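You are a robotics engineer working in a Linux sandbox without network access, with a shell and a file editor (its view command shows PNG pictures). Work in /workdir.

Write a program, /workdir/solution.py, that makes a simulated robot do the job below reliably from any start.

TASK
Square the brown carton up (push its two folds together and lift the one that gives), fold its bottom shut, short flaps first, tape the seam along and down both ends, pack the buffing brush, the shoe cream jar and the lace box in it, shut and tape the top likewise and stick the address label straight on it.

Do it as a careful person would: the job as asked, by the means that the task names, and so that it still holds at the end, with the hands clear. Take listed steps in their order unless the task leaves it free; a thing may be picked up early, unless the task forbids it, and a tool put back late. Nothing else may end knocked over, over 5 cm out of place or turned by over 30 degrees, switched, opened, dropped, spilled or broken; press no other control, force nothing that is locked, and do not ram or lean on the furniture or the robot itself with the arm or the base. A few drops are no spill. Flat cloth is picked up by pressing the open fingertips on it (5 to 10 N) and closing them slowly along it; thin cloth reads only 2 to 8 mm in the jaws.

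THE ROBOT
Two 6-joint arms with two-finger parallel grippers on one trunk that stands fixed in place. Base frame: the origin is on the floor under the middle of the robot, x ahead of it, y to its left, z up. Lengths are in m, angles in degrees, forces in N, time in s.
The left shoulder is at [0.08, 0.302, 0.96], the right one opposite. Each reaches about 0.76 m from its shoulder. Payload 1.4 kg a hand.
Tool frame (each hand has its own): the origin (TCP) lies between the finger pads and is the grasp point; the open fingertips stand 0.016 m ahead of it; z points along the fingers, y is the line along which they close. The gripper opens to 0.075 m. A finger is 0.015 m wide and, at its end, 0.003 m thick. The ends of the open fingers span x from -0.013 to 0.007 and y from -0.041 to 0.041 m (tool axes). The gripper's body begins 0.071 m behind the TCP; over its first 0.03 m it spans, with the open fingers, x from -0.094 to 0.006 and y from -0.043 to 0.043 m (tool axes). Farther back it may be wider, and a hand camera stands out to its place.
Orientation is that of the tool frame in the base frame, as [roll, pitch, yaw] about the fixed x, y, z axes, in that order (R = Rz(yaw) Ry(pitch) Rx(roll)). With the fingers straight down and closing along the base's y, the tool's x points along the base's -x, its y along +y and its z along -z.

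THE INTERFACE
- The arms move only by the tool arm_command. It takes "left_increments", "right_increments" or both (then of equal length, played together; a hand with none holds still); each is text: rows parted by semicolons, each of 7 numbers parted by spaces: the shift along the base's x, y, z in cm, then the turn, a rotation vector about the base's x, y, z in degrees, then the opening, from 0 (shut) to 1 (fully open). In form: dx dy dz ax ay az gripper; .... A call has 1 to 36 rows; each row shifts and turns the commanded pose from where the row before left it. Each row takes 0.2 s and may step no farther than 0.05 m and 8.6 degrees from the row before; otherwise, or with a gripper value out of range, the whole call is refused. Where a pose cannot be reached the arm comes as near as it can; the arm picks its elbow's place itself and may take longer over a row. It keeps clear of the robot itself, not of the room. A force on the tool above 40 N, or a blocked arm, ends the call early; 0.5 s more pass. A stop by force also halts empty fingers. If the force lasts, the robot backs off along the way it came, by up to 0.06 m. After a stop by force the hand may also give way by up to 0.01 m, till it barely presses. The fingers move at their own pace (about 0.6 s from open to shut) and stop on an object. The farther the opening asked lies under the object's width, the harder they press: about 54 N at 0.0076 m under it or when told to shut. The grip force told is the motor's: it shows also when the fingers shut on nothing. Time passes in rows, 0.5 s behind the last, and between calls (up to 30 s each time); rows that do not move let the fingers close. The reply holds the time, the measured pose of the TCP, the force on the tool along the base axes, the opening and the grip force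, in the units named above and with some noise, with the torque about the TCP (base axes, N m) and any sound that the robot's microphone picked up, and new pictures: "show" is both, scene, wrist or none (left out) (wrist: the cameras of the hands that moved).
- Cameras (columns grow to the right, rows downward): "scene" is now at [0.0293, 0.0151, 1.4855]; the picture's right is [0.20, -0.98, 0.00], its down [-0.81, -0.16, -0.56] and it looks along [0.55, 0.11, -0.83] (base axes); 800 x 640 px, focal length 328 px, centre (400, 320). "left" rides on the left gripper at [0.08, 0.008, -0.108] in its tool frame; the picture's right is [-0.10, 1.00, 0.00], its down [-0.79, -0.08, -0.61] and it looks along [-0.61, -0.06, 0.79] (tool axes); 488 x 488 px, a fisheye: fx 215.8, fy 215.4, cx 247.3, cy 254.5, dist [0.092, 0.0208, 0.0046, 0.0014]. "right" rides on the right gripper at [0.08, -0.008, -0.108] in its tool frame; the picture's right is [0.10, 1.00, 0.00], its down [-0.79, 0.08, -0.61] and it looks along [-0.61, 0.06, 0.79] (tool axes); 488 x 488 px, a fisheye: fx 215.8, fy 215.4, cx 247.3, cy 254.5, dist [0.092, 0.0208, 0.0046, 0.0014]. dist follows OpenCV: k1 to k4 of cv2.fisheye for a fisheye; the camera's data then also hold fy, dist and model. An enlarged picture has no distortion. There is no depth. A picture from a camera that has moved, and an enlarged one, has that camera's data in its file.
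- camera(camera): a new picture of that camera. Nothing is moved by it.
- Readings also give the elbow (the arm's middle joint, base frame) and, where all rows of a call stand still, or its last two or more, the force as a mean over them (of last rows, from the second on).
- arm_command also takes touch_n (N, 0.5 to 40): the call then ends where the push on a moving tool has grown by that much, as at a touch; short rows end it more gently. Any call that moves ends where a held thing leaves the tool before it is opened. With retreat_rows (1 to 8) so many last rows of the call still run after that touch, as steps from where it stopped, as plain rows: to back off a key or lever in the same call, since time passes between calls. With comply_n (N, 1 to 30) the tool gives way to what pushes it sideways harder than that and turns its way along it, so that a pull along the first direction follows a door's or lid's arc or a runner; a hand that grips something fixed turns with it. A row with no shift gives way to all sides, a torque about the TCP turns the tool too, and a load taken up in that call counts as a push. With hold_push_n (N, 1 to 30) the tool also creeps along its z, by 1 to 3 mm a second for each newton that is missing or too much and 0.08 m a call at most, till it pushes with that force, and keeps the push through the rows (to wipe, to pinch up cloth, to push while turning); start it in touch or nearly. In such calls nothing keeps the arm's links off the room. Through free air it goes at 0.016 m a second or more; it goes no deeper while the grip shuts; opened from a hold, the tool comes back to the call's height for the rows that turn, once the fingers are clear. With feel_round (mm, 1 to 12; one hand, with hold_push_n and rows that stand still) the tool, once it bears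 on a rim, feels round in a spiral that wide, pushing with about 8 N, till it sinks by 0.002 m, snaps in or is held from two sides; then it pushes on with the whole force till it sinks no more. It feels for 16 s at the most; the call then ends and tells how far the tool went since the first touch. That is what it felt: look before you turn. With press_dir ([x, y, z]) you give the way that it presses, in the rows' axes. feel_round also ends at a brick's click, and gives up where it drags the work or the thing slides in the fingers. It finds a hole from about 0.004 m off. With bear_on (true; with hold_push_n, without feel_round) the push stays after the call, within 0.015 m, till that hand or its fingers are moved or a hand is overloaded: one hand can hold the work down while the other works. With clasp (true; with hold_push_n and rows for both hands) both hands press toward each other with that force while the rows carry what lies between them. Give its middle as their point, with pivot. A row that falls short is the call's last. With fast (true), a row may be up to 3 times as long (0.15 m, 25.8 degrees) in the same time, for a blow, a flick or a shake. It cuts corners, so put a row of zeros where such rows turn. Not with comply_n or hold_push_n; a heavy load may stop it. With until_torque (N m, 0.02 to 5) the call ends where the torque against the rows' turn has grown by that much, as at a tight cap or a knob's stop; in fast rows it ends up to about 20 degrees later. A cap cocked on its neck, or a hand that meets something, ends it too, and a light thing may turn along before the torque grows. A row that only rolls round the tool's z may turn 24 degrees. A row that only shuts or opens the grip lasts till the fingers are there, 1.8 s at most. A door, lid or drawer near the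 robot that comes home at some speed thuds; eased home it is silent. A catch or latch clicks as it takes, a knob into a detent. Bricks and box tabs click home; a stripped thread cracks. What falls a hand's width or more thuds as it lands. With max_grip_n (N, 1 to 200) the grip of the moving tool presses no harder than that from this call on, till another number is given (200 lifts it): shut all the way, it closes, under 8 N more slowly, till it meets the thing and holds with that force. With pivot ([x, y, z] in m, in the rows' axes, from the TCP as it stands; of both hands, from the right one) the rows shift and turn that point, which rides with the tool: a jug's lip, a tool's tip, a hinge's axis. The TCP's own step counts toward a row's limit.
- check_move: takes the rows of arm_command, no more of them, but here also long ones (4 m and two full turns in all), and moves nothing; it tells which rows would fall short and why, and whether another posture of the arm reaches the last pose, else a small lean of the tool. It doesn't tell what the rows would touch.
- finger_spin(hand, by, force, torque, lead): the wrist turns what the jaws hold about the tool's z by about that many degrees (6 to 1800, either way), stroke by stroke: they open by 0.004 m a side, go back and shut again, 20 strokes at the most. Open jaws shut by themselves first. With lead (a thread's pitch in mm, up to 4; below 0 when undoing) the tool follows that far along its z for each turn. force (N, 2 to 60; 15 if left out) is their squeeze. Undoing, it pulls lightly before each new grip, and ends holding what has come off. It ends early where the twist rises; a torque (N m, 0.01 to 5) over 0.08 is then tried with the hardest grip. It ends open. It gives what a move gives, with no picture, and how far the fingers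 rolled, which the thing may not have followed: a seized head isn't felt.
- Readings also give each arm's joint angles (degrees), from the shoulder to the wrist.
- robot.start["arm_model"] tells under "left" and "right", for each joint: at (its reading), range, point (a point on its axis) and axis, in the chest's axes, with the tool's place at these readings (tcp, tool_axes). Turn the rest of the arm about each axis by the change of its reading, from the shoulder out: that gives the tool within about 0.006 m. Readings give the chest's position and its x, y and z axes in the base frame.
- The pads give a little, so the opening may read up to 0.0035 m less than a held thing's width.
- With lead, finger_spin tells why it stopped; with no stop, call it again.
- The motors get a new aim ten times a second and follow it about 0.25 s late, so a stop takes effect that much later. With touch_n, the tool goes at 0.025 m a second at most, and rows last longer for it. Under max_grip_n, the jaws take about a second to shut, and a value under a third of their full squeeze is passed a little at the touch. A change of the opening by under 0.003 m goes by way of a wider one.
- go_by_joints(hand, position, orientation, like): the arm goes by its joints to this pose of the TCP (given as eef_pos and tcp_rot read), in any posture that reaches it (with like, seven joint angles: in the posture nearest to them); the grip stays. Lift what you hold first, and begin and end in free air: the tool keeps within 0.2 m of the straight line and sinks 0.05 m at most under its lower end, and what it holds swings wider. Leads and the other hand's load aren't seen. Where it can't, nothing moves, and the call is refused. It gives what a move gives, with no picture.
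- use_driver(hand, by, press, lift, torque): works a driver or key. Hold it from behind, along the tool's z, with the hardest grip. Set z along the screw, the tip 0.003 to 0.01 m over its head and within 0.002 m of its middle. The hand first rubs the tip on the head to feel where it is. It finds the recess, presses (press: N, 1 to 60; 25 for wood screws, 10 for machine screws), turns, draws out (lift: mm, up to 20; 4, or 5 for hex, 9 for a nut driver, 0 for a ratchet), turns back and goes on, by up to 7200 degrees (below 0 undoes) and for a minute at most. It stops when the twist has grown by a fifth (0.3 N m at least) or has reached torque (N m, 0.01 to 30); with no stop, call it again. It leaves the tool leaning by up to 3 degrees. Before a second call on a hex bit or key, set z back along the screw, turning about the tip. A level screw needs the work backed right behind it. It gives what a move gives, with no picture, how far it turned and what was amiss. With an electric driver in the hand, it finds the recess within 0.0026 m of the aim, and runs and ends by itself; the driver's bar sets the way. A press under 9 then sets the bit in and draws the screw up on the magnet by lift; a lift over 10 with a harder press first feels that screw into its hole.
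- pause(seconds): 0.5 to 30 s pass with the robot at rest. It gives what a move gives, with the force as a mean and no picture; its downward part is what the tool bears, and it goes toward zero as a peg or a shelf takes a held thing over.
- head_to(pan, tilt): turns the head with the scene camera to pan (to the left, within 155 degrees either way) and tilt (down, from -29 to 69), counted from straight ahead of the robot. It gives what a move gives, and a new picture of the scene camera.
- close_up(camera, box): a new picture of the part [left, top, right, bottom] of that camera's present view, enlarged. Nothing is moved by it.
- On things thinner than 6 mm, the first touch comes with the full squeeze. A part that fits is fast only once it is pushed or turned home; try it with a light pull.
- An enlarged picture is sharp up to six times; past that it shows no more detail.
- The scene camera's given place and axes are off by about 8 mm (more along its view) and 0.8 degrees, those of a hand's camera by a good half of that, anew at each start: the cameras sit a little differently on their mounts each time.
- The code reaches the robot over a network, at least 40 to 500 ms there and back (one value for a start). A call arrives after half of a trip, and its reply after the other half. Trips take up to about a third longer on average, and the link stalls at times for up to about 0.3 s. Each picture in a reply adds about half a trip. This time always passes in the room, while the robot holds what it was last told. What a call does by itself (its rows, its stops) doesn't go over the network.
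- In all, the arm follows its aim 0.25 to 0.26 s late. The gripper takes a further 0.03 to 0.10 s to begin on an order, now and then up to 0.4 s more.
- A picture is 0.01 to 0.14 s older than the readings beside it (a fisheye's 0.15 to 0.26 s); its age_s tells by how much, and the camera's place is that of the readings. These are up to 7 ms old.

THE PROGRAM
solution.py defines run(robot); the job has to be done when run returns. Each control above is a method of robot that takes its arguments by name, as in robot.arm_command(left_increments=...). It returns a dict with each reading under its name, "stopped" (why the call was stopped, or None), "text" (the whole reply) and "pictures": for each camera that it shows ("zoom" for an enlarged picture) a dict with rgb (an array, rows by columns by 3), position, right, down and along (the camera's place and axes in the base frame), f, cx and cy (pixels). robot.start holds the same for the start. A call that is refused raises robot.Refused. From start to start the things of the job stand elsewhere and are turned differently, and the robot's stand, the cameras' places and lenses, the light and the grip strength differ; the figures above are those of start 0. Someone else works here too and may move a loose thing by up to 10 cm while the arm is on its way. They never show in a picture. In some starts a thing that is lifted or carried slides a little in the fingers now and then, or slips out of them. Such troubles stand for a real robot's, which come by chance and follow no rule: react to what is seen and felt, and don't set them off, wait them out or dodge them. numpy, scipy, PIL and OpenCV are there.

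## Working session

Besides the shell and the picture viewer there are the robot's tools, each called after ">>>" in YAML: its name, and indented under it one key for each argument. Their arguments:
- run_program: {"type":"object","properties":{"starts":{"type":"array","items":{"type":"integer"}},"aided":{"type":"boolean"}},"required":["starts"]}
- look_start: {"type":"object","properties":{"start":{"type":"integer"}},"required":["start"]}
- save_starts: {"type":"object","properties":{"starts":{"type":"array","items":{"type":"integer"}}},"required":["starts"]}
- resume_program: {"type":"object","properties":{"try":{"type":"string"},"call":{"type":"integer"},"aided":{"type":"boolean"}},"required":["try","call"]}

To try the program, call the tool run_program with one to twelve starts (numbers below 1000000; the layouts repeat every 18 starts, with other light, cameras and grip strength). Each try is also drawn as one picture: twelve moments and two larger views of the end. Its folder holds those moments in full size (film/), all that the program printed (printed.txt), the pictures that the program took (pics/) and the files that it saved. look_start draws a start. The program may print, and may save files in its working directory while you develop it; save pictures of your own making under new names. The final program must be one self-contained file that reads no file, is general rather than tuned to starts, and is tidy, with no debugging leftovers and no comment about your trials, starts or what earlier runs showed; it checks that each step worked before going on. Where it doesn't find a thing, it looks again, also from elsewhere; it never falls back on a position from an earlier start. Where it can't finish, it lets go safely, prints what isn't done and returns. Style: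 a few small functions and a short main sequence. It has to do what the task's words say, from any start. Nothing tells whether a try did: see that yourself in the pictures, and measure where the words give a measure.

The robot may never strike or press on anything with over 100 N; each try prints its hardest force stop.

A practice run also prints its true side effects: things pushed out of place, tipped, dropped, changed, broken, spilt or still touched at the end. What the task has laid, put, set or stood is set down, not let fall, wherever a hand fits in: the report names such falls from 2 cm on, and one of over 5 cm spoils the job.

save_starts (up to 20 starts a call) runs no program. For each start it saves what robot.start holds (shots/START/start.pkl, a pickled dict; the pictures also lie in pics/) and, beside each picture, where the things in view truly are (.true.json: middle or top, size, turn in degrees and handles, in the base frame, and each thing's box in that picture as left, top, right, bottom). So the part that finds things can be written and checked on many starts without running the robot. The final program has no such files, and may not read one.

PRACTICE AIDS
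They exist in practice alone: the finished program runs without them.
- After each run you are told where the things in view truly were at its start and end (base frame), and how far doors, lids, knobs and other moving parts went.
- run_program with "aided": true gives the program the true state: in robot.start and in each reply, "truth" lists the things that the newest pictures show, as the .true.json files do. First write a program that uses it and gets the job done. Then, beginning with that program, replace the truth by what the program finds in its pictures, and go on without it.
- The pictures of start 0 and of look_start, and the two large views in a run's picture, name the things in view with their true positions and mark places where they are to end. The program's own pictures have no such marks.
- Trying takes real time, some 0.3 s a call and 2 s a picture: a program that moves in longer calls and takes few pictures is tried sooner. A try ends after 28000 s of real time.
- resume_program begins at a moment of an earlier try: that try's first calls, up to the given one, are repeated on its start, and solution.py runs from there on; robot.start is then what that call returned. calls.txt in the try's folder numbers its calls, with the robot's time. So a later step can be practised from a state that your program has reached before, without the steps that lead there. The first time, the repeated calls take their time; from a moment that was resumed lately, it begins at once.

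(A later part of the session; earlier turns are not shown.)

View /workdir/shots/0/pics/000_scene.png

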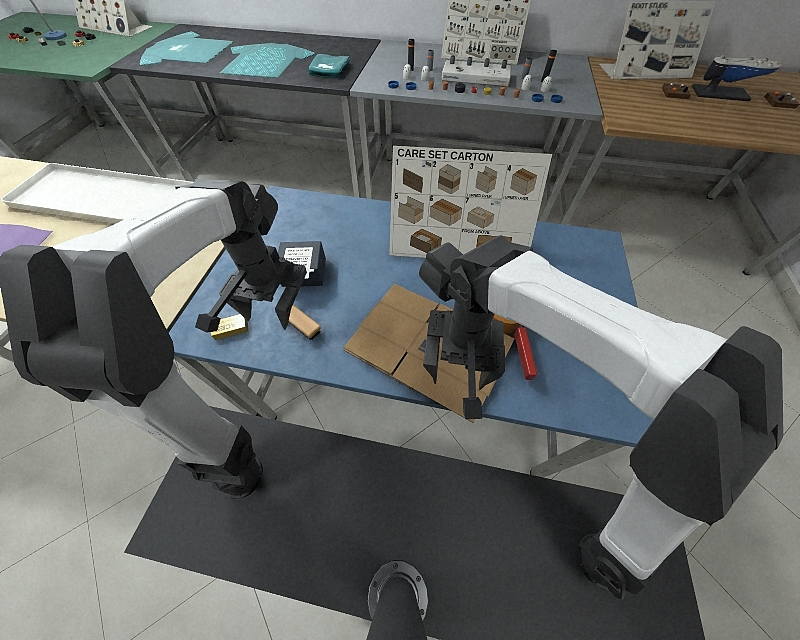

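```bash
cd /workdir; mkdir -p dev v; cat > dev/lay.py <<'E'
import json,pickle,numpy as np
from PIL import Image
for s in range(18):
    T={}
    for c in ['scene','left','right']:
        for t in json.load(open(f'shots/{s}/pics/000_{c}.true.json'))['things']: T[t['name']]=t
    st=pickle.load(open(f'shots/{s}/start.pkl','rb'))
    print('== ',s, st['left_eef_pos'],st['right_eef_pos'],st['head pan, tilt'],st['chest position'],st['pictures']['scene']['f'])
    for n,t in sorted(T.items()):
        if 'flap' in n: continue
        print('   ',n,{k:v for k,v in t.items() if k not in('name','box','moves','shut_open')})
ims=[Image.open(f'shots/{s}/pics/000_scene.png').crop((100,100,700,480)) for s in range(18)]
for k in range(2):
    M=Image.new('RGB',(1800,1140))
    for i in range(9): M.paste(ims[k*9+i],((i%3)*600,(i//3)*380))
    M.save(f'v/lay{k}.png')
E
python3 dev/lay.py
```

```text
==  0 [0.3222, 0.339, 0.9549] [0.2694, -0.0389, 0.9567] [11.3, 56.1] [0.0, -0.0001, 0.9601] 328.0
    address label {'centre': [0.589, 0.418, 0.815], 'size': [0.076, 0.114, 0.0], 'yaw': -76.0, 'tilt': 0, 'foot_top_z': [0.814, 0.816]}
    brown carton back wall {'centre': [0.422, -0.049, 0.751], 'axis': [-0.94, 0.34, 0.0], 'pivot': [0.385, -0.152, 0.749], 'now': 178.0}
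    brown carton inside {'top': [0.431, 0.107, 0.818], 'size': [0.208, 0.138], 'yaw': -110.0}
    brown carton left wall {'centre': [0.485, 0.125, 0.748], 'axis': [-0.94, 0.34, 0.0], 'pivot': [0.46, 0.055, 0.749], 'now': 2.0}
    buffing brush {'centre': [0.44, 0.364, 0.757], 'size': [0.12, 0.042, 0.034], 'yaw': -118.0, 'tilt': 0, 'foot_top_z': [0.74, 0.774]}
    label feeder {'centre': [0.615, 0.424, 0.777], 'size': [0.12, 0.118, 0.075], 'yaw': -76.0, 'tilt': 0, 'foot_top_z': [0.74, 0.815]}
    lace box {'centre': [0.391, 0.545, 0.752], 'size': [0.085, 0.045, 0.024], 'yaw': 121.0, 'tilt': 0, 'foot_top_z': [0.74, 0.764]}
    red tape gun {'centre': [0.54, -0.18, 0.769], 'size': [0.307, 0.125, 0.058], 'yaw': 12.0, 'tilt': 0, 'foot_top_z': [0.74, 0.798], 'handles': [[0.453, -0.216, 0.769]]}
    shoe cream jar {'centre': [0.56, -0.323, 0.76], 'size': [0.052, 0.052, 0.041], 'yaw': 17.0, 'tilt': 0, 'foot_top_z': [0.74, 0.781]}
==  1 [0.3516, 0.1778, 0.9563] [0.3223, -0.0842, 0.9564] [0.9, 59.5] [0.0002, -0.0, 0.9599] 298.1
    address label {'centre': [0.502, 0.29, 0.815], 'size': [0.076, 0.114, 0.0], 'yaw': -75.0, 'tilt': 0, 'foot_top_z': [0.814, 0.816]}
    brown carton {'centre': [0.401, -0.001, 0.742], 'size': [0.22, 0.101, 0.004], 'yaw': -66.0, 'tilt': 0, 'foot_top_z': [0.74, 0.743]}
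    brown carton back wall {'centre': [0.463, -0.138, 0.751], 'axis': [-0.91, -0.41, 0.0], 'pivot': [0.508, -0.238, 0.749], 'now': 178.0}
    brown carton inside {'top': [0.36, -0.02, 0.818], 'size': [0.208, 0.138], 'yaw': -66.0}
    brown carton left wall {'centre': [0.387, 0.031, 0.748], 'axis': [-0.91, -0.41, 0.0], 'pivot': [0.417, -0.038, 0.749], 'now': 2.0}
    buffing brush {'centre': [0.368, 0.178, 0.757], 'size': [0.12, 0.042, 0.034], 'yaw': 0.0, 'tilt': 0, 'foot_top_z': [0.74, 0.774]}
    label feeder {'centre': [0.527, 0.297, 0.777], 'size': [0.12, 0.118, 0.075], 'yaw': -75.0, 'tilt': 0, 'foot_top_z': [0.74, 0.815]}
    lace box {'centre': [0.339, 0.3, 0.752], 'size': [0.085, 0.045, 0.024], 'yaw': -146.0, 'tilt': 0, 'foot_top_z': [0.74, 0.764]}
    red tape gun {'centre': [0.445, -0.332, 0.769], 'size': [0.307, 0.125, 0.058], 'yaw': -1.0, 'tilt': 0, 'foot_top_z': [0.74, 0.798], 'handles': [[0.351, -0.348, 0.769]]}
    shoe cream jar {'centre': [0.507, -0.47, 0.76], 'size': [0.052, 0.052, 0.041], 'yaw': 24.0, 'tilt': 0, 'foot_top_z': [0.74, 0.781]}
==  2 [0.3185, 0.3286, 0.9553] [0.2708, -0.0342, 0.956] [-1.2, 62.2] [0.0, 0.0001, 0.9601] 334.8
    address label {'centre': [0.532, 0.335, 0.815], 'size': [0.076, 0.114, 0.0], 'yaw': -90.0, 'tilt': 0, 'foot_top_z': [0.814, 0.816]}
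    brown carton back wall {'centre': [0.437, -0.04, 0.751], 'axis': [-1.0, 0.0, 0.0], 'pivot': [0.437, -0.15, 0.749], 'now': 178.0}
    brown carton inside {'top': [0.392, 0.11, 0.818], 'size': [0.208, 0.138], 'yaw': -90.0}
    brown carton left wall {'centre': [0.437, 0.145, 0.748], 'axis': [-1.0, 0.0, 0.0], 'pivot': [0.437, 0.07, 0.749], 'now': 2.0}
    buffing brush {'centre': [0.327, 0.315, 0.757], 'size': [0.12, 0.042, 0.034], 'yaw': -153.0, 'tilt': 0, 'foot_top_z': [0.74, 0.774]}
    label feeder {'centre': [0.558, 0.335, 0.777], 'size': [0.12, 0.118, 0.075], 'yaw': -90.0, 'tilt': 0, 'foot_top_z': [0.74, 0.815]}
    lace box {'centre': [0.327, 0.425, 0.752], 'size': [0.085, 0.045, 0.024], 'yaw': -134.0, 'tilt': 0, 'foot_top_z': [0.74, 0.764]}
    red tape gun {'centre': [0.461, -0.251, 0.769], 'size': [0.307, 0.125, 0.058], 'yaw': 10.0, 'tilt': 0, 'foot_top_z': [0.74, 0.798], 'handles': [[0.372, -0.284, 0.769]]}
    shoe cream jar {'centre': [0.339, -0.413, 0.76], 'size': [0.052, 0.052, 0.041], 'yaw': -11.0, 'tilt': 0, 'foot_top_z': [0.74, 0.781]}
==  3 [0.2198, 0.5096, 1.0219] [0.2675, -0.0569, 0.9559] [3.6, 58.1] [-0.0001, 0.0002, 0.96] 401.0
    address label {'centre': [0.567, 0.34, 0.815], 'size': [0.076, 0.114, 0.0], 'yaw': -97.0, 'tilt': 0, 'foot_top_z': [0.814, 0.816]}
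    brown carton back wall {'centre': [0.425, -0.082, 0.751], 'axis': [-0.95, 0.32, 0.0], 'pivot': [0.39, -0.187, 0.749], 'now': 178.0}
    brown carton inside {'top': [0.431, 0.074, 0.818], 'size': [0.208, 0.138], 'yaw': -109.0}
    brown carton left wall {'centre': [0.484, 0.093, 0.748], 'axis': [-0.95, 0.32, 0.0], 'pivot': [0.46, 0.022, 0.749], 'now': 2.0}
    buffing brush {'centre': [0.427, 0.298, 0.757], 'size': [0.12, 0.042, 0.034], 'yaw': -14.0, 'tilt': 0, 'foot_top_z': [0.74, 0.774]}
    lace box {'centre': [0.481, 0.458, 0.752], 'size': [0.085, 0.045, 0.024], 'yaw': 92.0, 'tilt': 0, 'foot_top_z': [0.74, 0.764]}
    red tape gun {'centre': [0.545, -0.228, 0.769], 'size': [0.307, 0.125, 0.058], 'yaw': 6.0, 'tilt': 0, 'foot_top_z': [0.74, 0.798], 'handles': [[0.454, -0.255, 0.769]]}
    shoe cream jar {'centre': [0.548, -0.392, 0.76], 'size': [0.052, 0.052, 0.041], 'yaw': -154.0, 'tilt': 0, 'foot_top_z': [0.74, 0.781]}
==  4 [0.3601, 0.3316, 0.9556] [0.2707, -0.0256, 0.9571] [4.2, 62.0] [0.0, -0.0002, 0.9601] 355.5
    address label {'centre': [0.482, 0.335, 0.815], 'size': [0.076, 0.114, 0.0], 'yaw': -90.0, 'tilt': 0, 'foot_top_z': [0.814, 0.816]}
    brown carton {'centre': [0.387, 0.11, 0.742], 'size': [0.22, 0.101, 0.004], 'yaw': -90.0, 'tilt': 0, 'foot_top_z': [0.74, 0.743]}
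    brown carton back wall {'centre': [0.387, -0.04, 0.751], 'axis': [-1.0, 0.0, 0.0], 'pivot': [0.387, -0.15, 0.749], 'now': 178.0}
    brown carton inside {'top': [0.342, 0.11, 0.818], 'size': [0.208, 0.138], 'yaw': -90.0}
    brown carton left wall {'centre': [0.387, 0.145, 0.748], 'axis': [-1.0, 0.0, 0.0], 'pivot': [0.387, 0.07, 0.749], 'now': 2.0}
    buffing brush {'centre': [0.293, 0.289, 0.757], 'size': [0.12, 0.042, 0.034], 'yaw': -177.0, 'tilt': 0, 'foot_top_z': [0.74, 0.774]}
    label feeder {'centre': [0.508, 0.335, 0.777], 'size': [0.12, 0.118, 0.075], 'yaw': -90.0, 'tilt': 0, 'foot_top_z': [0.74, 0.815]}
    lace box {'centre': [0.308, 0.471, 0.752], 'size': [0.085, 0.045, 0.024], 'yaw': 125.0, 'tilt': 0, 'foot_top_z': [0.74, 0.764]}
    red tape gun {'centre': [0.411, -0.251, 0.769], 'size': [0.307, 0.125, 0.058], 'yaw': 10.0, 'tilt': 0, 'foot_top_z': [0.74, 0.798], 'handles': [[0.322, -0.284, 0.769]]}
    shoe cream jar {'centre': [0.416, -0.402, 0.76], 'size': [0.052, 0.052, 0.041], 'yaw': 123.0, 'tilt': 0, 'foot_top_z': [0.74, 0.781]}
==  5 [0.2378, 0.4898, 0.9866] [0.316, -0.1029, 0.956] [-7.5, 48.9] [-0.0001, -0.0001, 0.9599] 361.8
    address label {'centre': [0.579, 0.255, 0.815], 'size': [0.076, 0.114, 0.0], 'yaw': -95.0, 'tilt': 0, 'foot_top_z': [0.814, 0.816]}
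    brown carton {'centre': [0.505, 0.037, 0.742], 'size': [0.22, 0.101, 0.004], 'yaw': -103.0, 'tilt': 0, 'foot_top_z': [0.74, 0.743]}
    brown carton back wall {'centre': [0.47, -0.109, 0.751], 'axis': [-0.97, 0.23, 0.0], 'pivot': [0.445, -0.216, 0.749], 'now': 178.0}
    brown carton inside {'top': [0.462, 0.047, 0.818], 'size': [0.208, 0.138], 'yaw': -103.0}
    brown carton left wall {'centre': [0.513, 0.071, 0.748], 'axis': [-0.97, 0.23, 0.0], 'pivot': [0.496, -0.002, 0.749], 'now': 2.0}
    buffing brush {'centre': [0.428, 0.237, 0.757], 'size': [0.12, 0.042, 0.034], 'yaw': -156.0, 'tilt': 0, 'foot_top_z': [0.74, 0.774]}
    lace box {'centre': [0.468, 0.376, 0.752], 'size': [0.085, 0.045, 0.024], 'yaw': 17.0, 'tilt': 0, 'foot_top_z': [0.74, 0.764]}
    red tape gun {'centre': [0.609, -0.294, 0.769], 'size': [0.307, 0.125, 0.058], 'yaw': 2.0, 'tilt': 0, 'foot_top_z': [0.74, 0.798], 'handles': [[0.517, -0.315, 0.769]]}
    shoe cream jar {'centre': [0.427, -0.47, 0.76], 'size': [0.052, 0.052, 0.041], 'yaw': -97.0, 'tilt': 0, 'foot_top_z': [0.74, 0.781]}
==  6 [0.3497, 0.1846, 0.956] [0.2671, -0.0671, 0.9877] [2.3, 56.8] [0.0001, 0.0001, 0.96] 315.9
    address label {'centre': [0.657, 0.223, 0.815], 'size': [0.076, 0.114, 0.0], 'yaw': -76.0, 'tilt': 0, 'foot_top_z': [0.814, 0.816]}
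    brown carton {'centre': [0.446, 0.013, 0.742], 'size': [0.22, 0.101, 0.004], 'yaw': -13.0, 'tilt': 0, 'foot_top_z': [0.74, 0.743]}
    brown carton back wall {'centre': [0.592, -0.02, 0.751], 'axis': [-0.22, -0.98, 0.0], 'pivot': [0.699, -0.044, 0.749], 'now': 178.0}
    brown carton inside {'top': [0.436, -0.03, 0.818], 'size': [0.208, 0.138], 'yaw': -13.0}
    brown carton left wall {'centre': [0.411, 0.021, 0.748], 'axis': [-0.22, -0.98, 0.0], 'pivot': [0.485, 0.004, 0.749], 'now': 2.0}
    buffing brush {'centre': [0.428, 0.23, 0.757], 'size': [0.12, 0.042, 0.034], 'yaw': 34.0, 'tilt': 0, 'foot_top_z': [0.74, 0.774]}
    label feeder {'centre': [0.683, 0.229, 0.777], 'size': [0.12, 0.118, 0.075], 'yaw': -76.0, 'tilt': 0, 'foot_top_z': [0.74, 0.815]}
    lace box {'centre': [0.539, 0.359, 0.752], 'size': [0.085, 0.045, 0.024], 'yaw': -15.0, 'tilt': 0, 'foot_top_z': [0.74, 0.764]}
    shoe cream jar {'centre': [0.502, -0.237, 0.76], 'size': [0.052, 0.052, 0.041], 'yaw': -142.0, 'tilt': 0, 'foot_top_z': [0.74, 0.781]}
==  7 [0.2762, 0.2823, 1.0158] [0.2722, -0.0186, 0.9805] [-0.2, 59.3] [-0.0001, -0.0, 0.9599] 309.0
    address label {'centre': [0.428, 0.343, 0.815], 'size': [0.076, 0.114, 0.0], 'yaw': -91.0, 'tilt': 0, 'foot_top_z': [0.814, 0.816]}
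    brown carton back wall {'centre': [0.415, -0.045, 0.751], 'axis': [-1.0, -0.03, 0.0], 'pivot': [0.418, -0.155, 0.749], 'now': 178.0}
    brown carton inside {'top': [0.365, 0.104, 0.818], 'size': [0.208, 0.138], 'yaw': -88.0}
    brown carton left wall {'centre': [0.408, 0.14, 0.748], 'axis': [-1.0, -0.03, 0.0], 'pivot': [0.411, 0.065, 0.749], 'now': 2.0}
    buffing brush {'centre': [0.284, 0.287, 0.757], 'size': [0.12, 0.042, 0.034], 'yaw': -11.0, 'tilt': 0, 'foot_top_z': [0.74, 0.774]}
    label feeder {'centre': [0.454, 0.342, 0.777], 'size': [0.12, 0.118, 0.075], 'yaw': -91.0, 'tilt': 0, 'foot_top_z': [0.74, 0.815]}
    lace box {'centre': [0.284, 0.387, 0.752], 'size': [0.085, 0.045, 0.024], 'yaw': -175.0, 'tilt': 0, 'foot_top_z': [0.74, 0.764]}
    red tape gun {'centre': [0.441, -0.264, 0.769], 'size': [0.307, 0.125, 0.058], 'yaw': 1.0, 'tilt': 0, 'foot_top_z': [0.74, 0.798], 'handles': [[0.348, -0.283, 0.769]]}
    shoe cream jar {'centre': [0.468, -0.39, 0.76], 'size': [0.052, 0.052, 0.041], 'yaw': 88.0, 'tilt': 0, 'foot_top_z': [0.74, 0.781]}
==  8 [0.3469, 0.3026, 0.9841] [0.2669, -0.0607, 0.956] [3.8, 57.3] [-0.0002, 0.0, 0.96] 369.1
    address label {'centre': [0.582, 0.335, 0.815], 'size': [0.076, 0.114, 0.0], 'yaw': -90.0, 'tilt': 0, 'foot_top_z': [0.814, 0.816]}
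    brown carton back wall {'centre': [0.487, -0.04, 0.751], 'axis': [-1.0, 0.0, 0.0], 'pivot': [0.487, -0.15, 0.749], 'now': 178.0}
    brown carton inside {'top': [0.442, 0.11, 0.818], 'size': [0.208, 0.138], 'yaw': -90.0}
    brown carton left wall {'centre': [0.487, 0.145, 0.748], 'axis': [-1.0, 0.0, 0.0], 'pivot': [0.487, 0.07, 0.749], 'now': 2.0}
    buffing brush {'centre': [0.358, 0.298, 0.757], 'size': [0.12, 0.042, 0.034], 'yaw': 106.0, 'tilt': 0, 'foot_top_z': [0.74, 0.774]}
    label feeder {'centre': [0.608, 0.335, 0.777], 'size': [0.12, 0.118, 0.075], 'yaw': -90.0, 'tilt': 0, 'foot_top_z': [0.74, 0.815]}
    lace box {'centre': [0.368, 0.456, 0.752], 'size': [0.085, 0.045, 0.024], 'yaw': -25.0, 'tilt': 0, 'foot_top_z': [0.74, 0.764]}
    red tape gun {'centre': [0.511, -0.251, 0.769], 'size': [0.307, 0.125, 0.058], 'yaw': 10.0, 'tilt': 0, 'foot_top_z': [0.74, 0.798], 'handles': [[0.422, -0.284, 0.769]]}
    shoe cream jar {'centre': [0.493, -0.442, 0.76], 'size': [0.052, 0.052, 0.041], 'yaw': 90.0, 'tilt': 0, 'foot_top_z': [0.74, 0.781]}
==  9 [0.347, 0.1874, 0.9558] [0.3078, -0.1278, 0.957] [-9.0, 61.9] [0.0001, 0.0001, 0.9599] 332.6
    address label {'centre': [0.532, 0.235, 0.815], 'size': [0.076, 0.114, 0.0], 'yaw': -90.0, 'tilt': 0, 'foot_top_z': [0.814, 0.816]}
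    brown carton {'centre': [0.437, 0.01, 0.742], 'size': [0.22, 0.101, 0.004], 'yaw': -90.0, 'tilt': 0, 'foot_top_z': [0.74, 0.743]}
    brown carton back wall {'centre': [0.437, -0.14, 0.751], 'axis': [-1.0, 0.0, 0.0], 'pivot': [0.437, -0.25, 0.749], 'now': 178.0}
    brown carton inside {'top': [0.392, 0.01, 0.818], 'size': [0.208, 0.138], 'yaw': -90.0}
    brown carton left wall {'centre': [0.437, 0.045, 0.748], 'axis': [-1.0, 0.0, 0.0], 'pivot': [0.437, -0.03, 0.749], 'now': 2.0}
    buffing brush {'centre': [0.319, 0.203, 0.757], 'size': [0.12, 0.042, 0.034], 'yaw': 94.0, 'tilt': 0, 'foot_top_z': [0.74, 0.774]}
    label feeder {'centre': [0.558, 0.235, 0.777], 'size': [0.12, 0.118, 0.075], 'yaw': -90.0, 'tilt': 0, 'foot_top_z': [0.74, 0.815]}
    lace box {'centre': [0.373, 0.331, 0.752], 'size': [0.085, 0.045, 0.024], 'yaw': 157.0, 'tilt': 0, 'foot_top_z': [0.74, 0.764]}
    red tape gun {'centre': [0.461, -0.351, 0.769], 'size': [0.307, 0.125, 0.058], 'yaw': 10.0, 'tilt': 0, 'foot_top_z': [0.74, 0.798], 'handles': [[0.372, -0.384, 0.769]]}
    shoe cream jar {'centre': [0.343, -0.495, 0.76], 'size': [0.052, 0.052, 0.041], 'yaw': -158.0, 'tilt': 0, 'foot_top_z': [0.74, 0.781]}
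==  10 [0.2834, 0.1757, 0.9969] [0.3066, -0.1288, 0.9815] [-8.8, 65.9] [0.0001, -0.0, 0.96] 356.8
    address label {'centre': [0.482, 0.235, 0.815], 'size': [0.076, 0.114, 0.0], 'yaw': -90.0, 'tilt': 0, 'foot_top_z': [0.814, 0.816]}
    brown carton back wall {'centre': [0.387, -0.14, 0.751], 'axis': [-1.0, 0.0, 0.0], 'pivot': [0.387, -0.25, 0.749], 'now': 178.0}
    brown carton inside {'top': [0.342, 0.01, 0.818], 'size': [0.208, 0.138], 'yaw': -90.0}
    brown carton left wall {'centre': [0.387, 0.045, 0.748], 'axis': [-1.0, 0.0, 0.0], 'pivot': [0.387, -0.03, 0.749], 'now': 2.0}
    buffing brush {'centre': [0.268, 0.209, 0.757], 'size': [0.12, 0.042, 0.034], 'yaw': -34.0, 'tilt': 0, 'foot_top_z': [0.74, 0.774]}
    label feeder {'centre': [0.508, 0.235, 0.777], 'size': [0.12, 0.118, 0.075], 'yaw': -90.0, 'tilt': 0, 'foot_top_z': [0.74, 0.815]}
    lace box {'centre': [0.381, 0.361, 0.752], 'size': [0.085, 0.045, 0.024], 'yaw': -94.0, 'tilt': 0, 'foot_top_z': [0.74, 0.764]}
    red tape gun {'centre': [0.411, -0.351, 0.769], 'size': [0.307, 0.125, 0.058], 'yaw': 10.0, 'tilt': 0, 'foot_top_z': [0.74, 0.798], 'handles': [[0.322, -0.384, 0.769]]}
    shoe cream jar {'centre': [0.354, -0.534, 0.76], 'size': [0.052, 0.052, 0.041], 'yaw': 30.0, 'tilt': 0, 'foot_top_z': [0.74, 0.781]}
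==  11 [0.3349, 0.2079, 0.9815] [0.3153, -0.1129, 0.956] [-8.0, 60.6] [0.0002, -0.0, 0.96] 306.4
    address label {'centre': [0.482, 0.235, 0.815], 'size': [0.076, 0.114, 0.0], 'yaw': -90.0, 'tilt': 0, 'foot_top_z': [0.814, 0.816]}
    brown carton {'centre': [0.387, 0.01, 0.742], 'size': [0.22, 0.101, 0.004], 'yaw': -90.0, 'tilt': 0, 'foot_top_z': [0.74, 0.743]}
    brown carton back wall {'centre': [0.387, -0.14, 0.751], 'axis': [-1.0, 0.0, 0.0], 'pivot': [0.387, -0.25, 0.749], 'now': 178.0}
    brown carton inside {'top': [0.342, 0.01, 0.818], 'size': [0.208, 0.138], 'yaw': -90.0}
    brown carton left wall {'centre': [0.387, 0.045, 0.748], 'axis': [-1.0, 0.0, 0.0], 'pivot': [0.387, -0.03, 0.749], 'now': 2.0}
    buffing brush {'centre': [0.362, 0.168, 0.757], 'size': [0.12, 0.042, 0.034], 'yaw': -159.0, 'tilt': 0, 'foot_top_z': [0.74, 0.774]}
    label feeder {'centre': [0.508, 0.235, 0.777], 'size': [0.12, 0.118, 0.075], 'yaw': -90.0, 'tilt': 0, 'foot_top_z': [0.74, 0.815]}
    lace box {'centre': [0.29, 0.372, 0.752], 'size': [0.085, 0.045, 0.024], 'yaw': 67.0, 'tilt': 0, 'foot_top_z': [0.74, 0.764]}
    red tape gun {'centre': [0.411, -0.351, 0.769], 'size': [0.307, 0.125, 0.058], 'yaw': 10.0, 'tilt': 0, 'foot_top_z': [0.74, 0.798], 'handles': [[0.322, -0.384, 0.769]]}
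    shoe cream jar {'centre': [0.352, -0.515, 0.76], 'size': [0.052, 0.052, 0.041], 'yaw': 86.0, 'tilt': 0, 'foot_top_z': [0.74, 0.781]}
==  12 [0.3668, 0.2669, 0.9559] [0.2679, -0.0585, 0.956] [-0.1, 61.9] [-0.0001, 0.0, 0.9599] 403.2
    address label {'centre': [0.482, 0.285, 0.815], 'size': [0.076, 0.114, 0.0], 'yaw': -90.0, 'tilt': 0, 'foot_top_z': [0.814, 0.816]}
    brown carton {'centre': [0.387, 0.06, 0.742], 'size': [0.22, 0.101, 0.004], 'yaw': -90.0, 'tilt': 0, 'foot_top_z': [0.74, 0.743]}
    brown carton back wall {'centre': [0.387, -0.09, 0.751], 'axis': [-1.0, 0.0, 0.0], 'pivot': [0.387, -0.2, 0.749], 'now': 178.0}
    brown carton inside {'top': [0.342, 0.06, 0.818], 'size': [0.208, 0.138], 'yaw': -90.0}
    brown carton left wall {'centre': [0.387, 0.095, 0.748], 'axis': [-1.0, 0.0, 0.0], 'pivot': [0.387, 0.02, 0.749], 'now': 2.0}
    buffing brush {'centre': [0.393, 0.254, 0.757], 'size': [0.12, 0.042, 0.034], 'yaw': 100.0, 'tilt': 0, 'foot_top_z': [0.74, 0.774]}
    label feeder {'centre': [0.508, 0.285, 0.777], 'size': [0.12, 0.118, 0.075], 'yaw': -90.0, 'tilt': 0, 'foot_top_z': [0.74, 0.815]}
    lace box {'centre': [0.283, 0.348, 0.752], 'size': [0.085, 0.045, 0.024], 'yaw': 100.0, 'tilt': 0, 'foot_top_z': [0.74, 0.764]}
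    red tape gun {'centre': [0.411, -0.301, 0.769], 'size': [0.307, 0.125, 0.058], 'yaw': 10.0, 'tilt': 0, 'foot_top_z': [0.74, 0.798], 'handles': [[0.322, -0.334, 0.769]]}
    shoe cream jar {'centre': [0.425, -0.432, 0.76], 'size': [0.052, 0.052, 0.041], 'yaw': 83.0, 'tilt': 0, 'foot_top_z': [0.74, 0.781]}
==  13 [0.3084, 0.1313, 0.9563] [0.3069, -0.1283, 0.9565] [-9.6, 62.9] [-0.0001, 0.0002, 0.96] 298.4
    address label {'centre': [0.496, 0.193, 0.815], 'size': [0.076, 0.114, 0.0], 'yaw': -94.0, 'tilt': 0, 'foot_top_z': [0.814, 0.816]}
    brown carton back wall {'centre': [0.387, -0.176, 0.751], 'axis': [-1.0, 0.05, 0.0], 'pivot': [0.381, -0.286, 0.749], 'now': 178.0}
    brown carton inside {'top': [0.35, -0.024, 0.818], 'size': [0.208, 0.138], 'yaw': -93.0}
    brown carton left wall {'centre': [0.396, 0.009, 0.748], 'axis': [-1.0, 0.05, 0.0], 'pivot': [0.392, -0.066, 0.749], 'now': 2.0}
    buffing brush {'centre': [0.346, 0.162, 0.757], 'size': [0.12, 0.042, 0.034], 'yaw': 52.0, 'tilt': 0, 'foot_top_z': [0.74, 0.774]}
    label feeder {'centre': [0.522, 0.191, 0.777], 'size': [0.12, 0.118, 0.075], 'yaw': -94.0, 'tilt': 0, 'foot_top_z': [0.74, 0.815]}
    lace box {'centre': [0.329, 0.315, 0.752], 'size': [0.085, 0.045, 0.024], 'yaw': 134.0, 'tilt': 0, 'foot_top_z': [0.74, 0.764]}
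    leaflet {'centre': [0.729, -0.075, 0.873], 'size': [0.42, 0.193, 0.265], 'yaw': -91.0, 'tilt': 0, 'foot_top_z': [0.74, 1.005]}
    red tape gun {'centre': [0.443, -0.365, 0.769], 'size': [0.307, 0.125, 0.058], 'yaw': 15.0, 'tilt': 0, 'foot_top_z': [0.74, 0.798], 'handles': [[0.357, -0.406, 0.769]]}
    shoe cream jar {'centre': [0.3, -0.527, 0.76], 'size': [0.052, 0.052, 0.041], 'yaw': -60.0, 'tilt': 0, 'foot_top_z': [0.74, 0.781]}
==  14 [0.2537, 0.1045, 1.0138] [0.3165, -0.1017, 0.9561] [-10.2, 60.8] [0.0002, -0.0, 0.96] 345.6
    address label {'centre': [0.518, 0.237, 0.815], 'size': [0.076, 0.114, 0.0], 'yaw': -98.0, 'tilt': 0, 'foot_top_z': [0.814, 0.816]}
    brown carton back wall {'centre': [0.429, -0.169, 0.751], 'axis': [-1.0, -0.08, 0.0], 'pivot': [0.439, -0.278, 0.749], 'now': 178.0}
    brown carton inside {'top': [0.372, -0.023, 0.818], 'size': [0.208, 0.138], 'yaw': -85.0}
    brown carton left wall {'centre': [0.413, 0.016, 0.748], 'axis': [-1.0, -0.08, 0.0], 'pivot': [0.42, -0.059, 0.749], 'now': 2.0}
    buffing brush {'centre': [0.392, 0.166, 0.757], 'size': [0.12, 0.042, 0.034], 'yaw': -3.0, 'tilt': 0, 'foot_top_z': [0.74, 0.774]}
    label feeder {'centre': [0.543, 0.233, 0.777], 'size': [0.12, 0.118, 0.075], 'yaw': -98.0, 'tilt': 0, 'foot_top_z': [0.74, 0.815]}
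    lace box {'centre': [0.396, 0.291, 0.752], 'size': [0.085, 0.045, 0.024], 'yaw': 132.0, 'tilt': 0, 'foot_top_z': [0.74, 0.764]}
    leaflet {'centre': [0.736, -0.05, 0.873], 'size': [0.42, 0.193, 0.265], 'yaw': -89.0, 'tilt': 0, 'foot_top_z': [0.74, 1.005]}
    red tape gun {'centre': [0.556, -0.381, 0.769], 'size': [0.307, 0.125, 0.058], 'yaw': 8.0, 'tilt': 0, 'foot_top_z': [0.74, 0.798], 'handles': [[0.465, -0.411, 0.769]]}
    shoe cream jar {'centre': [0.402, -0.534, 0.76], 'size': [0.052, 0.052, 0.041], 'yaw': -166.0, 'tilt': 0, 'foot_top_z': [0.74, 0.781]}
==  15 [0.2689, 0.58, 0.9562] [0.2688, -0.0413, 0.9564] [0.5, 56.1] [0.0, -0.0, 0.9601] 341.8
    address label {'centre': [0.639, 0.336, 0.815], 'size': [0.076, 0.114, 0.0], 'yaw': -112.0, 'tilt': 0, 'foot_top_z': [0.814, 0.816]}
    brown carton {'centre': [0.463, 0.07, 0.742], 'size': [0.22, 0.101, 0.004], 'yaw': -26.0, 'tilt': 0, 'foot_top_z': [0.74, 0.743]}
    brown carton back wall {'centre': [0.598, 0.006, 0.751], 'axis': [-0.43, -0.9, 0.0], 'pivot': [0.697, -0.042, 0.749], 'now': 178.0}
    brown carton inside {'top': [0.444, 0.03, 0.818], 'size': [0.208, 0.138], 'yaw': -26.0}
    brown carton left wall {'centre': [0.431, 0.086, 0.748], 'axis': [-0.43, -0.9, 0.0], 'pivot': [0.499, 0.053, 0.749], 'now': 2.0}
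    buffing brush {'centre': [0.447, 0.332, 0.757], 'size': [0.12, 0.042, 0.034], 'yaw': 1.0, 'tilt': 0, 'foot_top_z': [0.74, 0.774]}
    lace box {'centre': [0.495, 0.421, 0.752], 'size': [0.085, 0.045, 0.024], 'yaw': -110.0, 'tilt': 0, 'foot_top_z': [0.74, 0.764]}
    red tape gun {'centre': [0.5, -0.176, 0.769], 'size': [0.307, 0.125, 0.058], 'yaw': 4.0, 'tilt': 0, 'foot_top_z': [0.74, 0.798], 'handles': [[0.408, -0.2, 0.769]]}
    shoe cream jar {'centre': [0.499, -0.302, 0.76], 'size': [0.052, 0.052, 0.041], 'yaw': 28.0, 'tilt': 0, 'foot_top_z': [0.74, 0.781]}
==  16 [0.2483, 0.4753, 1.0198] [0.3067, -0.1306, 0.9558] [-7.3, 58.1] [-0.0001, -0.0001, 0.96] 400.2
    address label {'centre': [0.574, 0.214, 0.815], 'size': [0.076, 0.114, 0.0], 'yaw': -77.0, 'tilt': 0, 'foot_top_z': [0.814, 0.816]}
    brown carton {'centre': [0.477, 0.005, 0.742], 'size': [0.22, 0.101, 0.004], 'yaw': -89.0, 'tilt': 0, 'foot_top_z': [0.74, 0.743]}
    brown carton back wall {'centre': [0.48, -0.145, 0.751], 'axis': [-1.0, -0.02, 0.0], 'pivot': [0.482, -0.255, 0.749], 'now': 178.0}
    brown carton inside {'top': [0.432, 0.004, 0.818], 'size': [0.208, 0.138], 'yaw': -89.0}
    brown carton left wall {'centre': [0.476, 0.04, 0.748], 'axis': [-1.0, -0.02, 0.0], 'pivot': [0.478, -0.035, 0.749], 'now': 2.0}
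    buffing brush {'centre': [0.403, 0.205, 0.757], 'size': [0.12, 0.042, 0.034], 'yaw': -44.0, 'tilt': 0, 'foot_top_z': [0.74, 0.774]}
    lace box {'centre': [0.409, 0.343, 0.752], 'size': [0.085, 0.045, 0.024], 'yaw': -25.0, 'tilt': 0, 'foot_top_z': [0.74, 0.764]}
    leaflet {'centre': [0.744, -0.145, 0.873], 'size': [0.42, 0.193, 0.265], 'yaw': -93.0, 'tilt': 0, 'foot_top_z': [0.74, 1.005]}
    red tape gun {'centre': [0.439, -0.327, 0.769], 'size': [0.307, 0.125, 0.058], 'yaw': 10.0, 'tilt': 0, 'foot_top_z': [0.74, 0.798], 'handles': [[0.35, -0.36, 0.769]]}
    shoe cream jar {'centre': [0.326, -0.48, 0.76], 'size': [0.052, 0.052, 0.041], 'yaw': -180.0, 'tilt': 0, 'foot_top_z': [0.74, 0.781]}
==  17 [0.3391, 0.2038, 0.9553] [0.2684, -0.0426, 0.9565] [-5.3, 61.7] [0.0001, 0.0001, 0.96] 328.5
    address label {'centre': [0.54, 0.295, 0.815], 'size': [0.076, 0.114, 0.0], 'yaw': -59.0, 'tilt': 0, 'foot_top_z': [0.814, 0.816]}
    brown carton {'centre': [0.386, 0.05, 0.742], 'size': [0.22, 0.101, 0.004], 'yaw': -85.0, 'tilt': 0, 'foot_top_z': [0.74, 0.743]}
    brown carton back wall {'centre': [0.4, -0.099, 0.751], 'axis': [-1.0, -0.1, 0.0], 'pivot': [0.411, -0.209, 0.749], 'now': 178.0}
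    brown carton inside {'top': [0.342, 0.046, 0.818], 'size': [0.208, 0.138], 'yaw': -85.0}
    brown carton left wall {'centre': [0.383, 0.085, 0.748], 'axis': [-1.0, -0.1, 0.0], 'pivot': [0.39, 0.01, 0.749], 'now': 2.0}
    buffing brush {'centre': [0.378, 0.246, 0.757], 'size': [0.12, 0.042, 0.034], 'yaw': -26.0, 'tilt': 0, 'foot_top_z': [0.74, 0.774]}
    label feeder {'centre': [0.562, 0.309, 0.777], 'size': [0.12, 0.118, 0.075], 'yaw': -59.0, 'tilt': 0, 'foot_top_z': [0.74, 0.815]}
    lace box {'centre': [0.432, 0.375, 0.752], 'size': [0.085, 0.045, 0.024], 'yaw': 83.0, 'tilt': 0, 'foot_top_z': [0.74, 0.764]}
    red tape gun {'centre': [0.428, -0.276, 0.769], 'size': [0.307, 0.125, 0.058], 'yaw': 9.0, 'tilt': 0, 'foot_top_z': [0.74, 0.798], 'handles': [[0.338, -0.307, 0.769]]}
    shoe cream jar {'centre': [0.493, -0.418, 0.76], 'size': [0.052, 0.052, 0.041], 'yaw': -149.0, 'tilt': 0, 'foot_top_z': [0.74, 0.781]}
```

View /workdir/v/lay0.png

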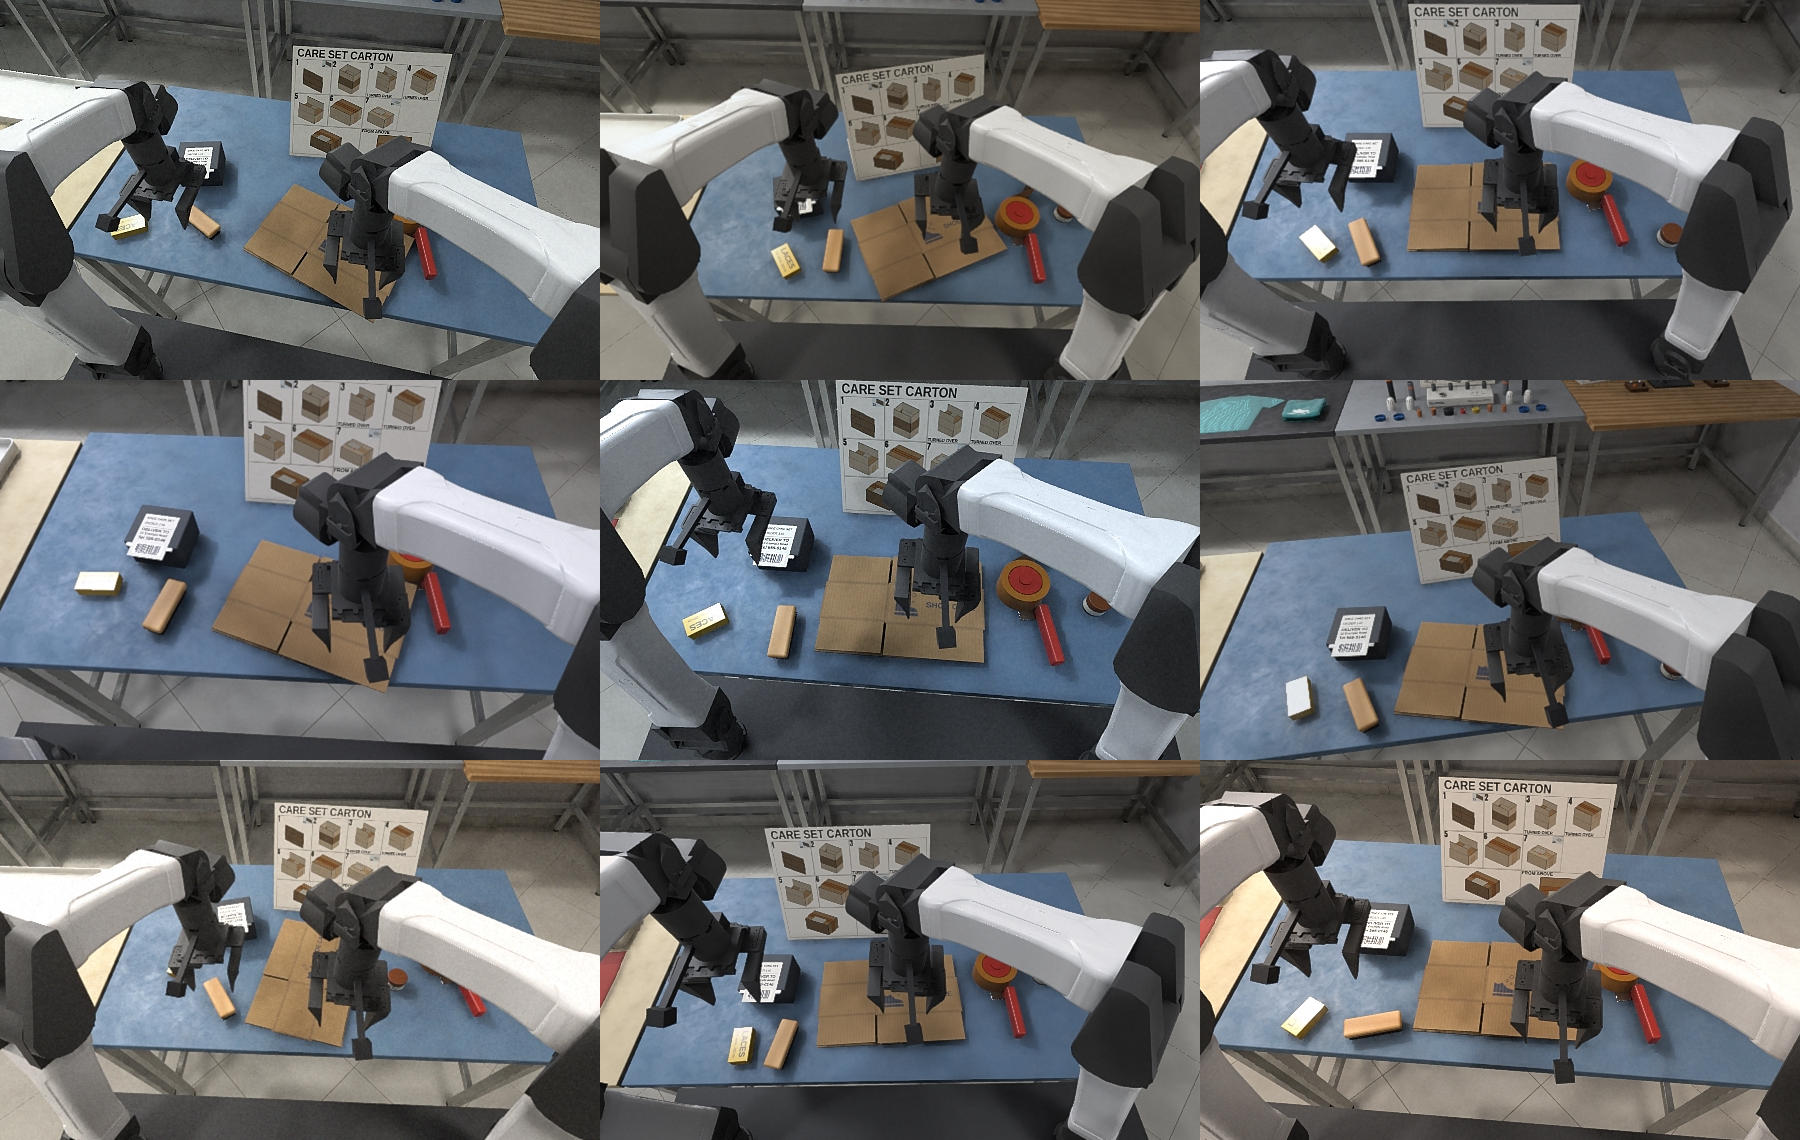

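View /workdir/v/lay1.png

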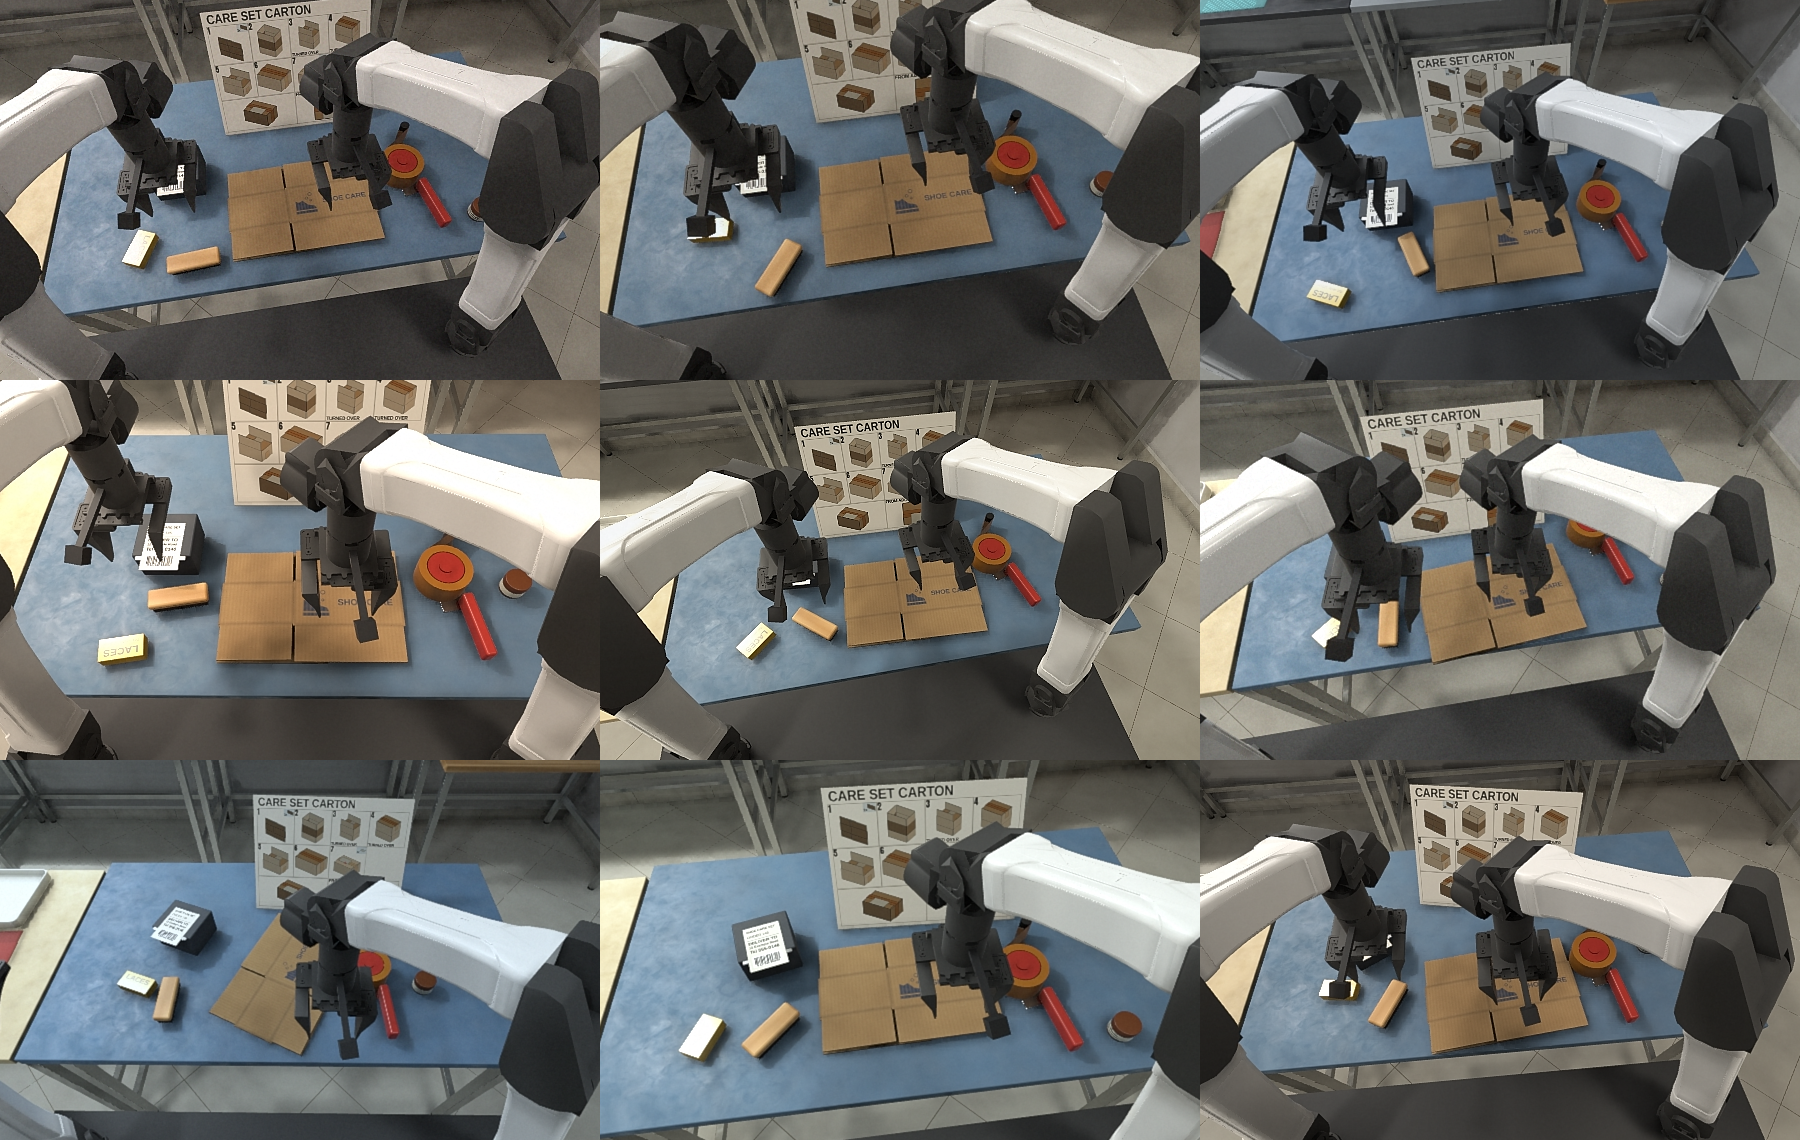

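```bash
cd /workdir; cat > solution.py <<'E'
import numpy as np, pickle
from PIL import Image
def rows(d,n,g=1):
    return ';'.join(' '.join('%.3f'%(x/n) for x in d)+' %.2f'%g for _ in range(n))
def run(robot):
    r=robot.arm_command(left_increments=rows([-10,25,10,0,0,0],10),right_increments=rows([-5,-50,10,0,0,0],12)[:0] or rows([-5,-45,10,0,0,0],10),show='both')
    print(r['text'])
    r=robot.head_to(pan=0,tilt=50)
    print(r['text'])
    p=r['pictures']['scene']
    def px(P):
        d=np.array(P)-p['position']; z=d@p['along']
        return p['cx']+p['f']*(d@p['right'])/z,p['cy']+p['f']*(d@p['down'])/z
    for P,h in [([0.8,-0.05,0.87],100),([0.78,0.03,0.93],50),([0.78,-0.13,0.93],50),([0.75,0.03,0.8],50),([0.75,-0.13,0.8],50),([0.51,-0.25,0.77],70),([0.6,0.335,0.8],50),([0.48,0.03,0.74],100)]:
        u,v=px(P)
        r=robot.close_up(camera='scene',box=[int(u-h),int(v-h*.8),int(u+h),int(v+h*.8)])
    print(r['text'])
    print({k:(v if k!='rgb' else v.shape) for k,v in r['pictures']['zoom'].items()})
    print(r.keys())
    print(robot.check_move(left_increments='30 0 0 0 0 0 1; 30 0 0 0 0 0 1')['text'])
    print([a for a in dir(robot)])
E
```

```text
(no output)
```

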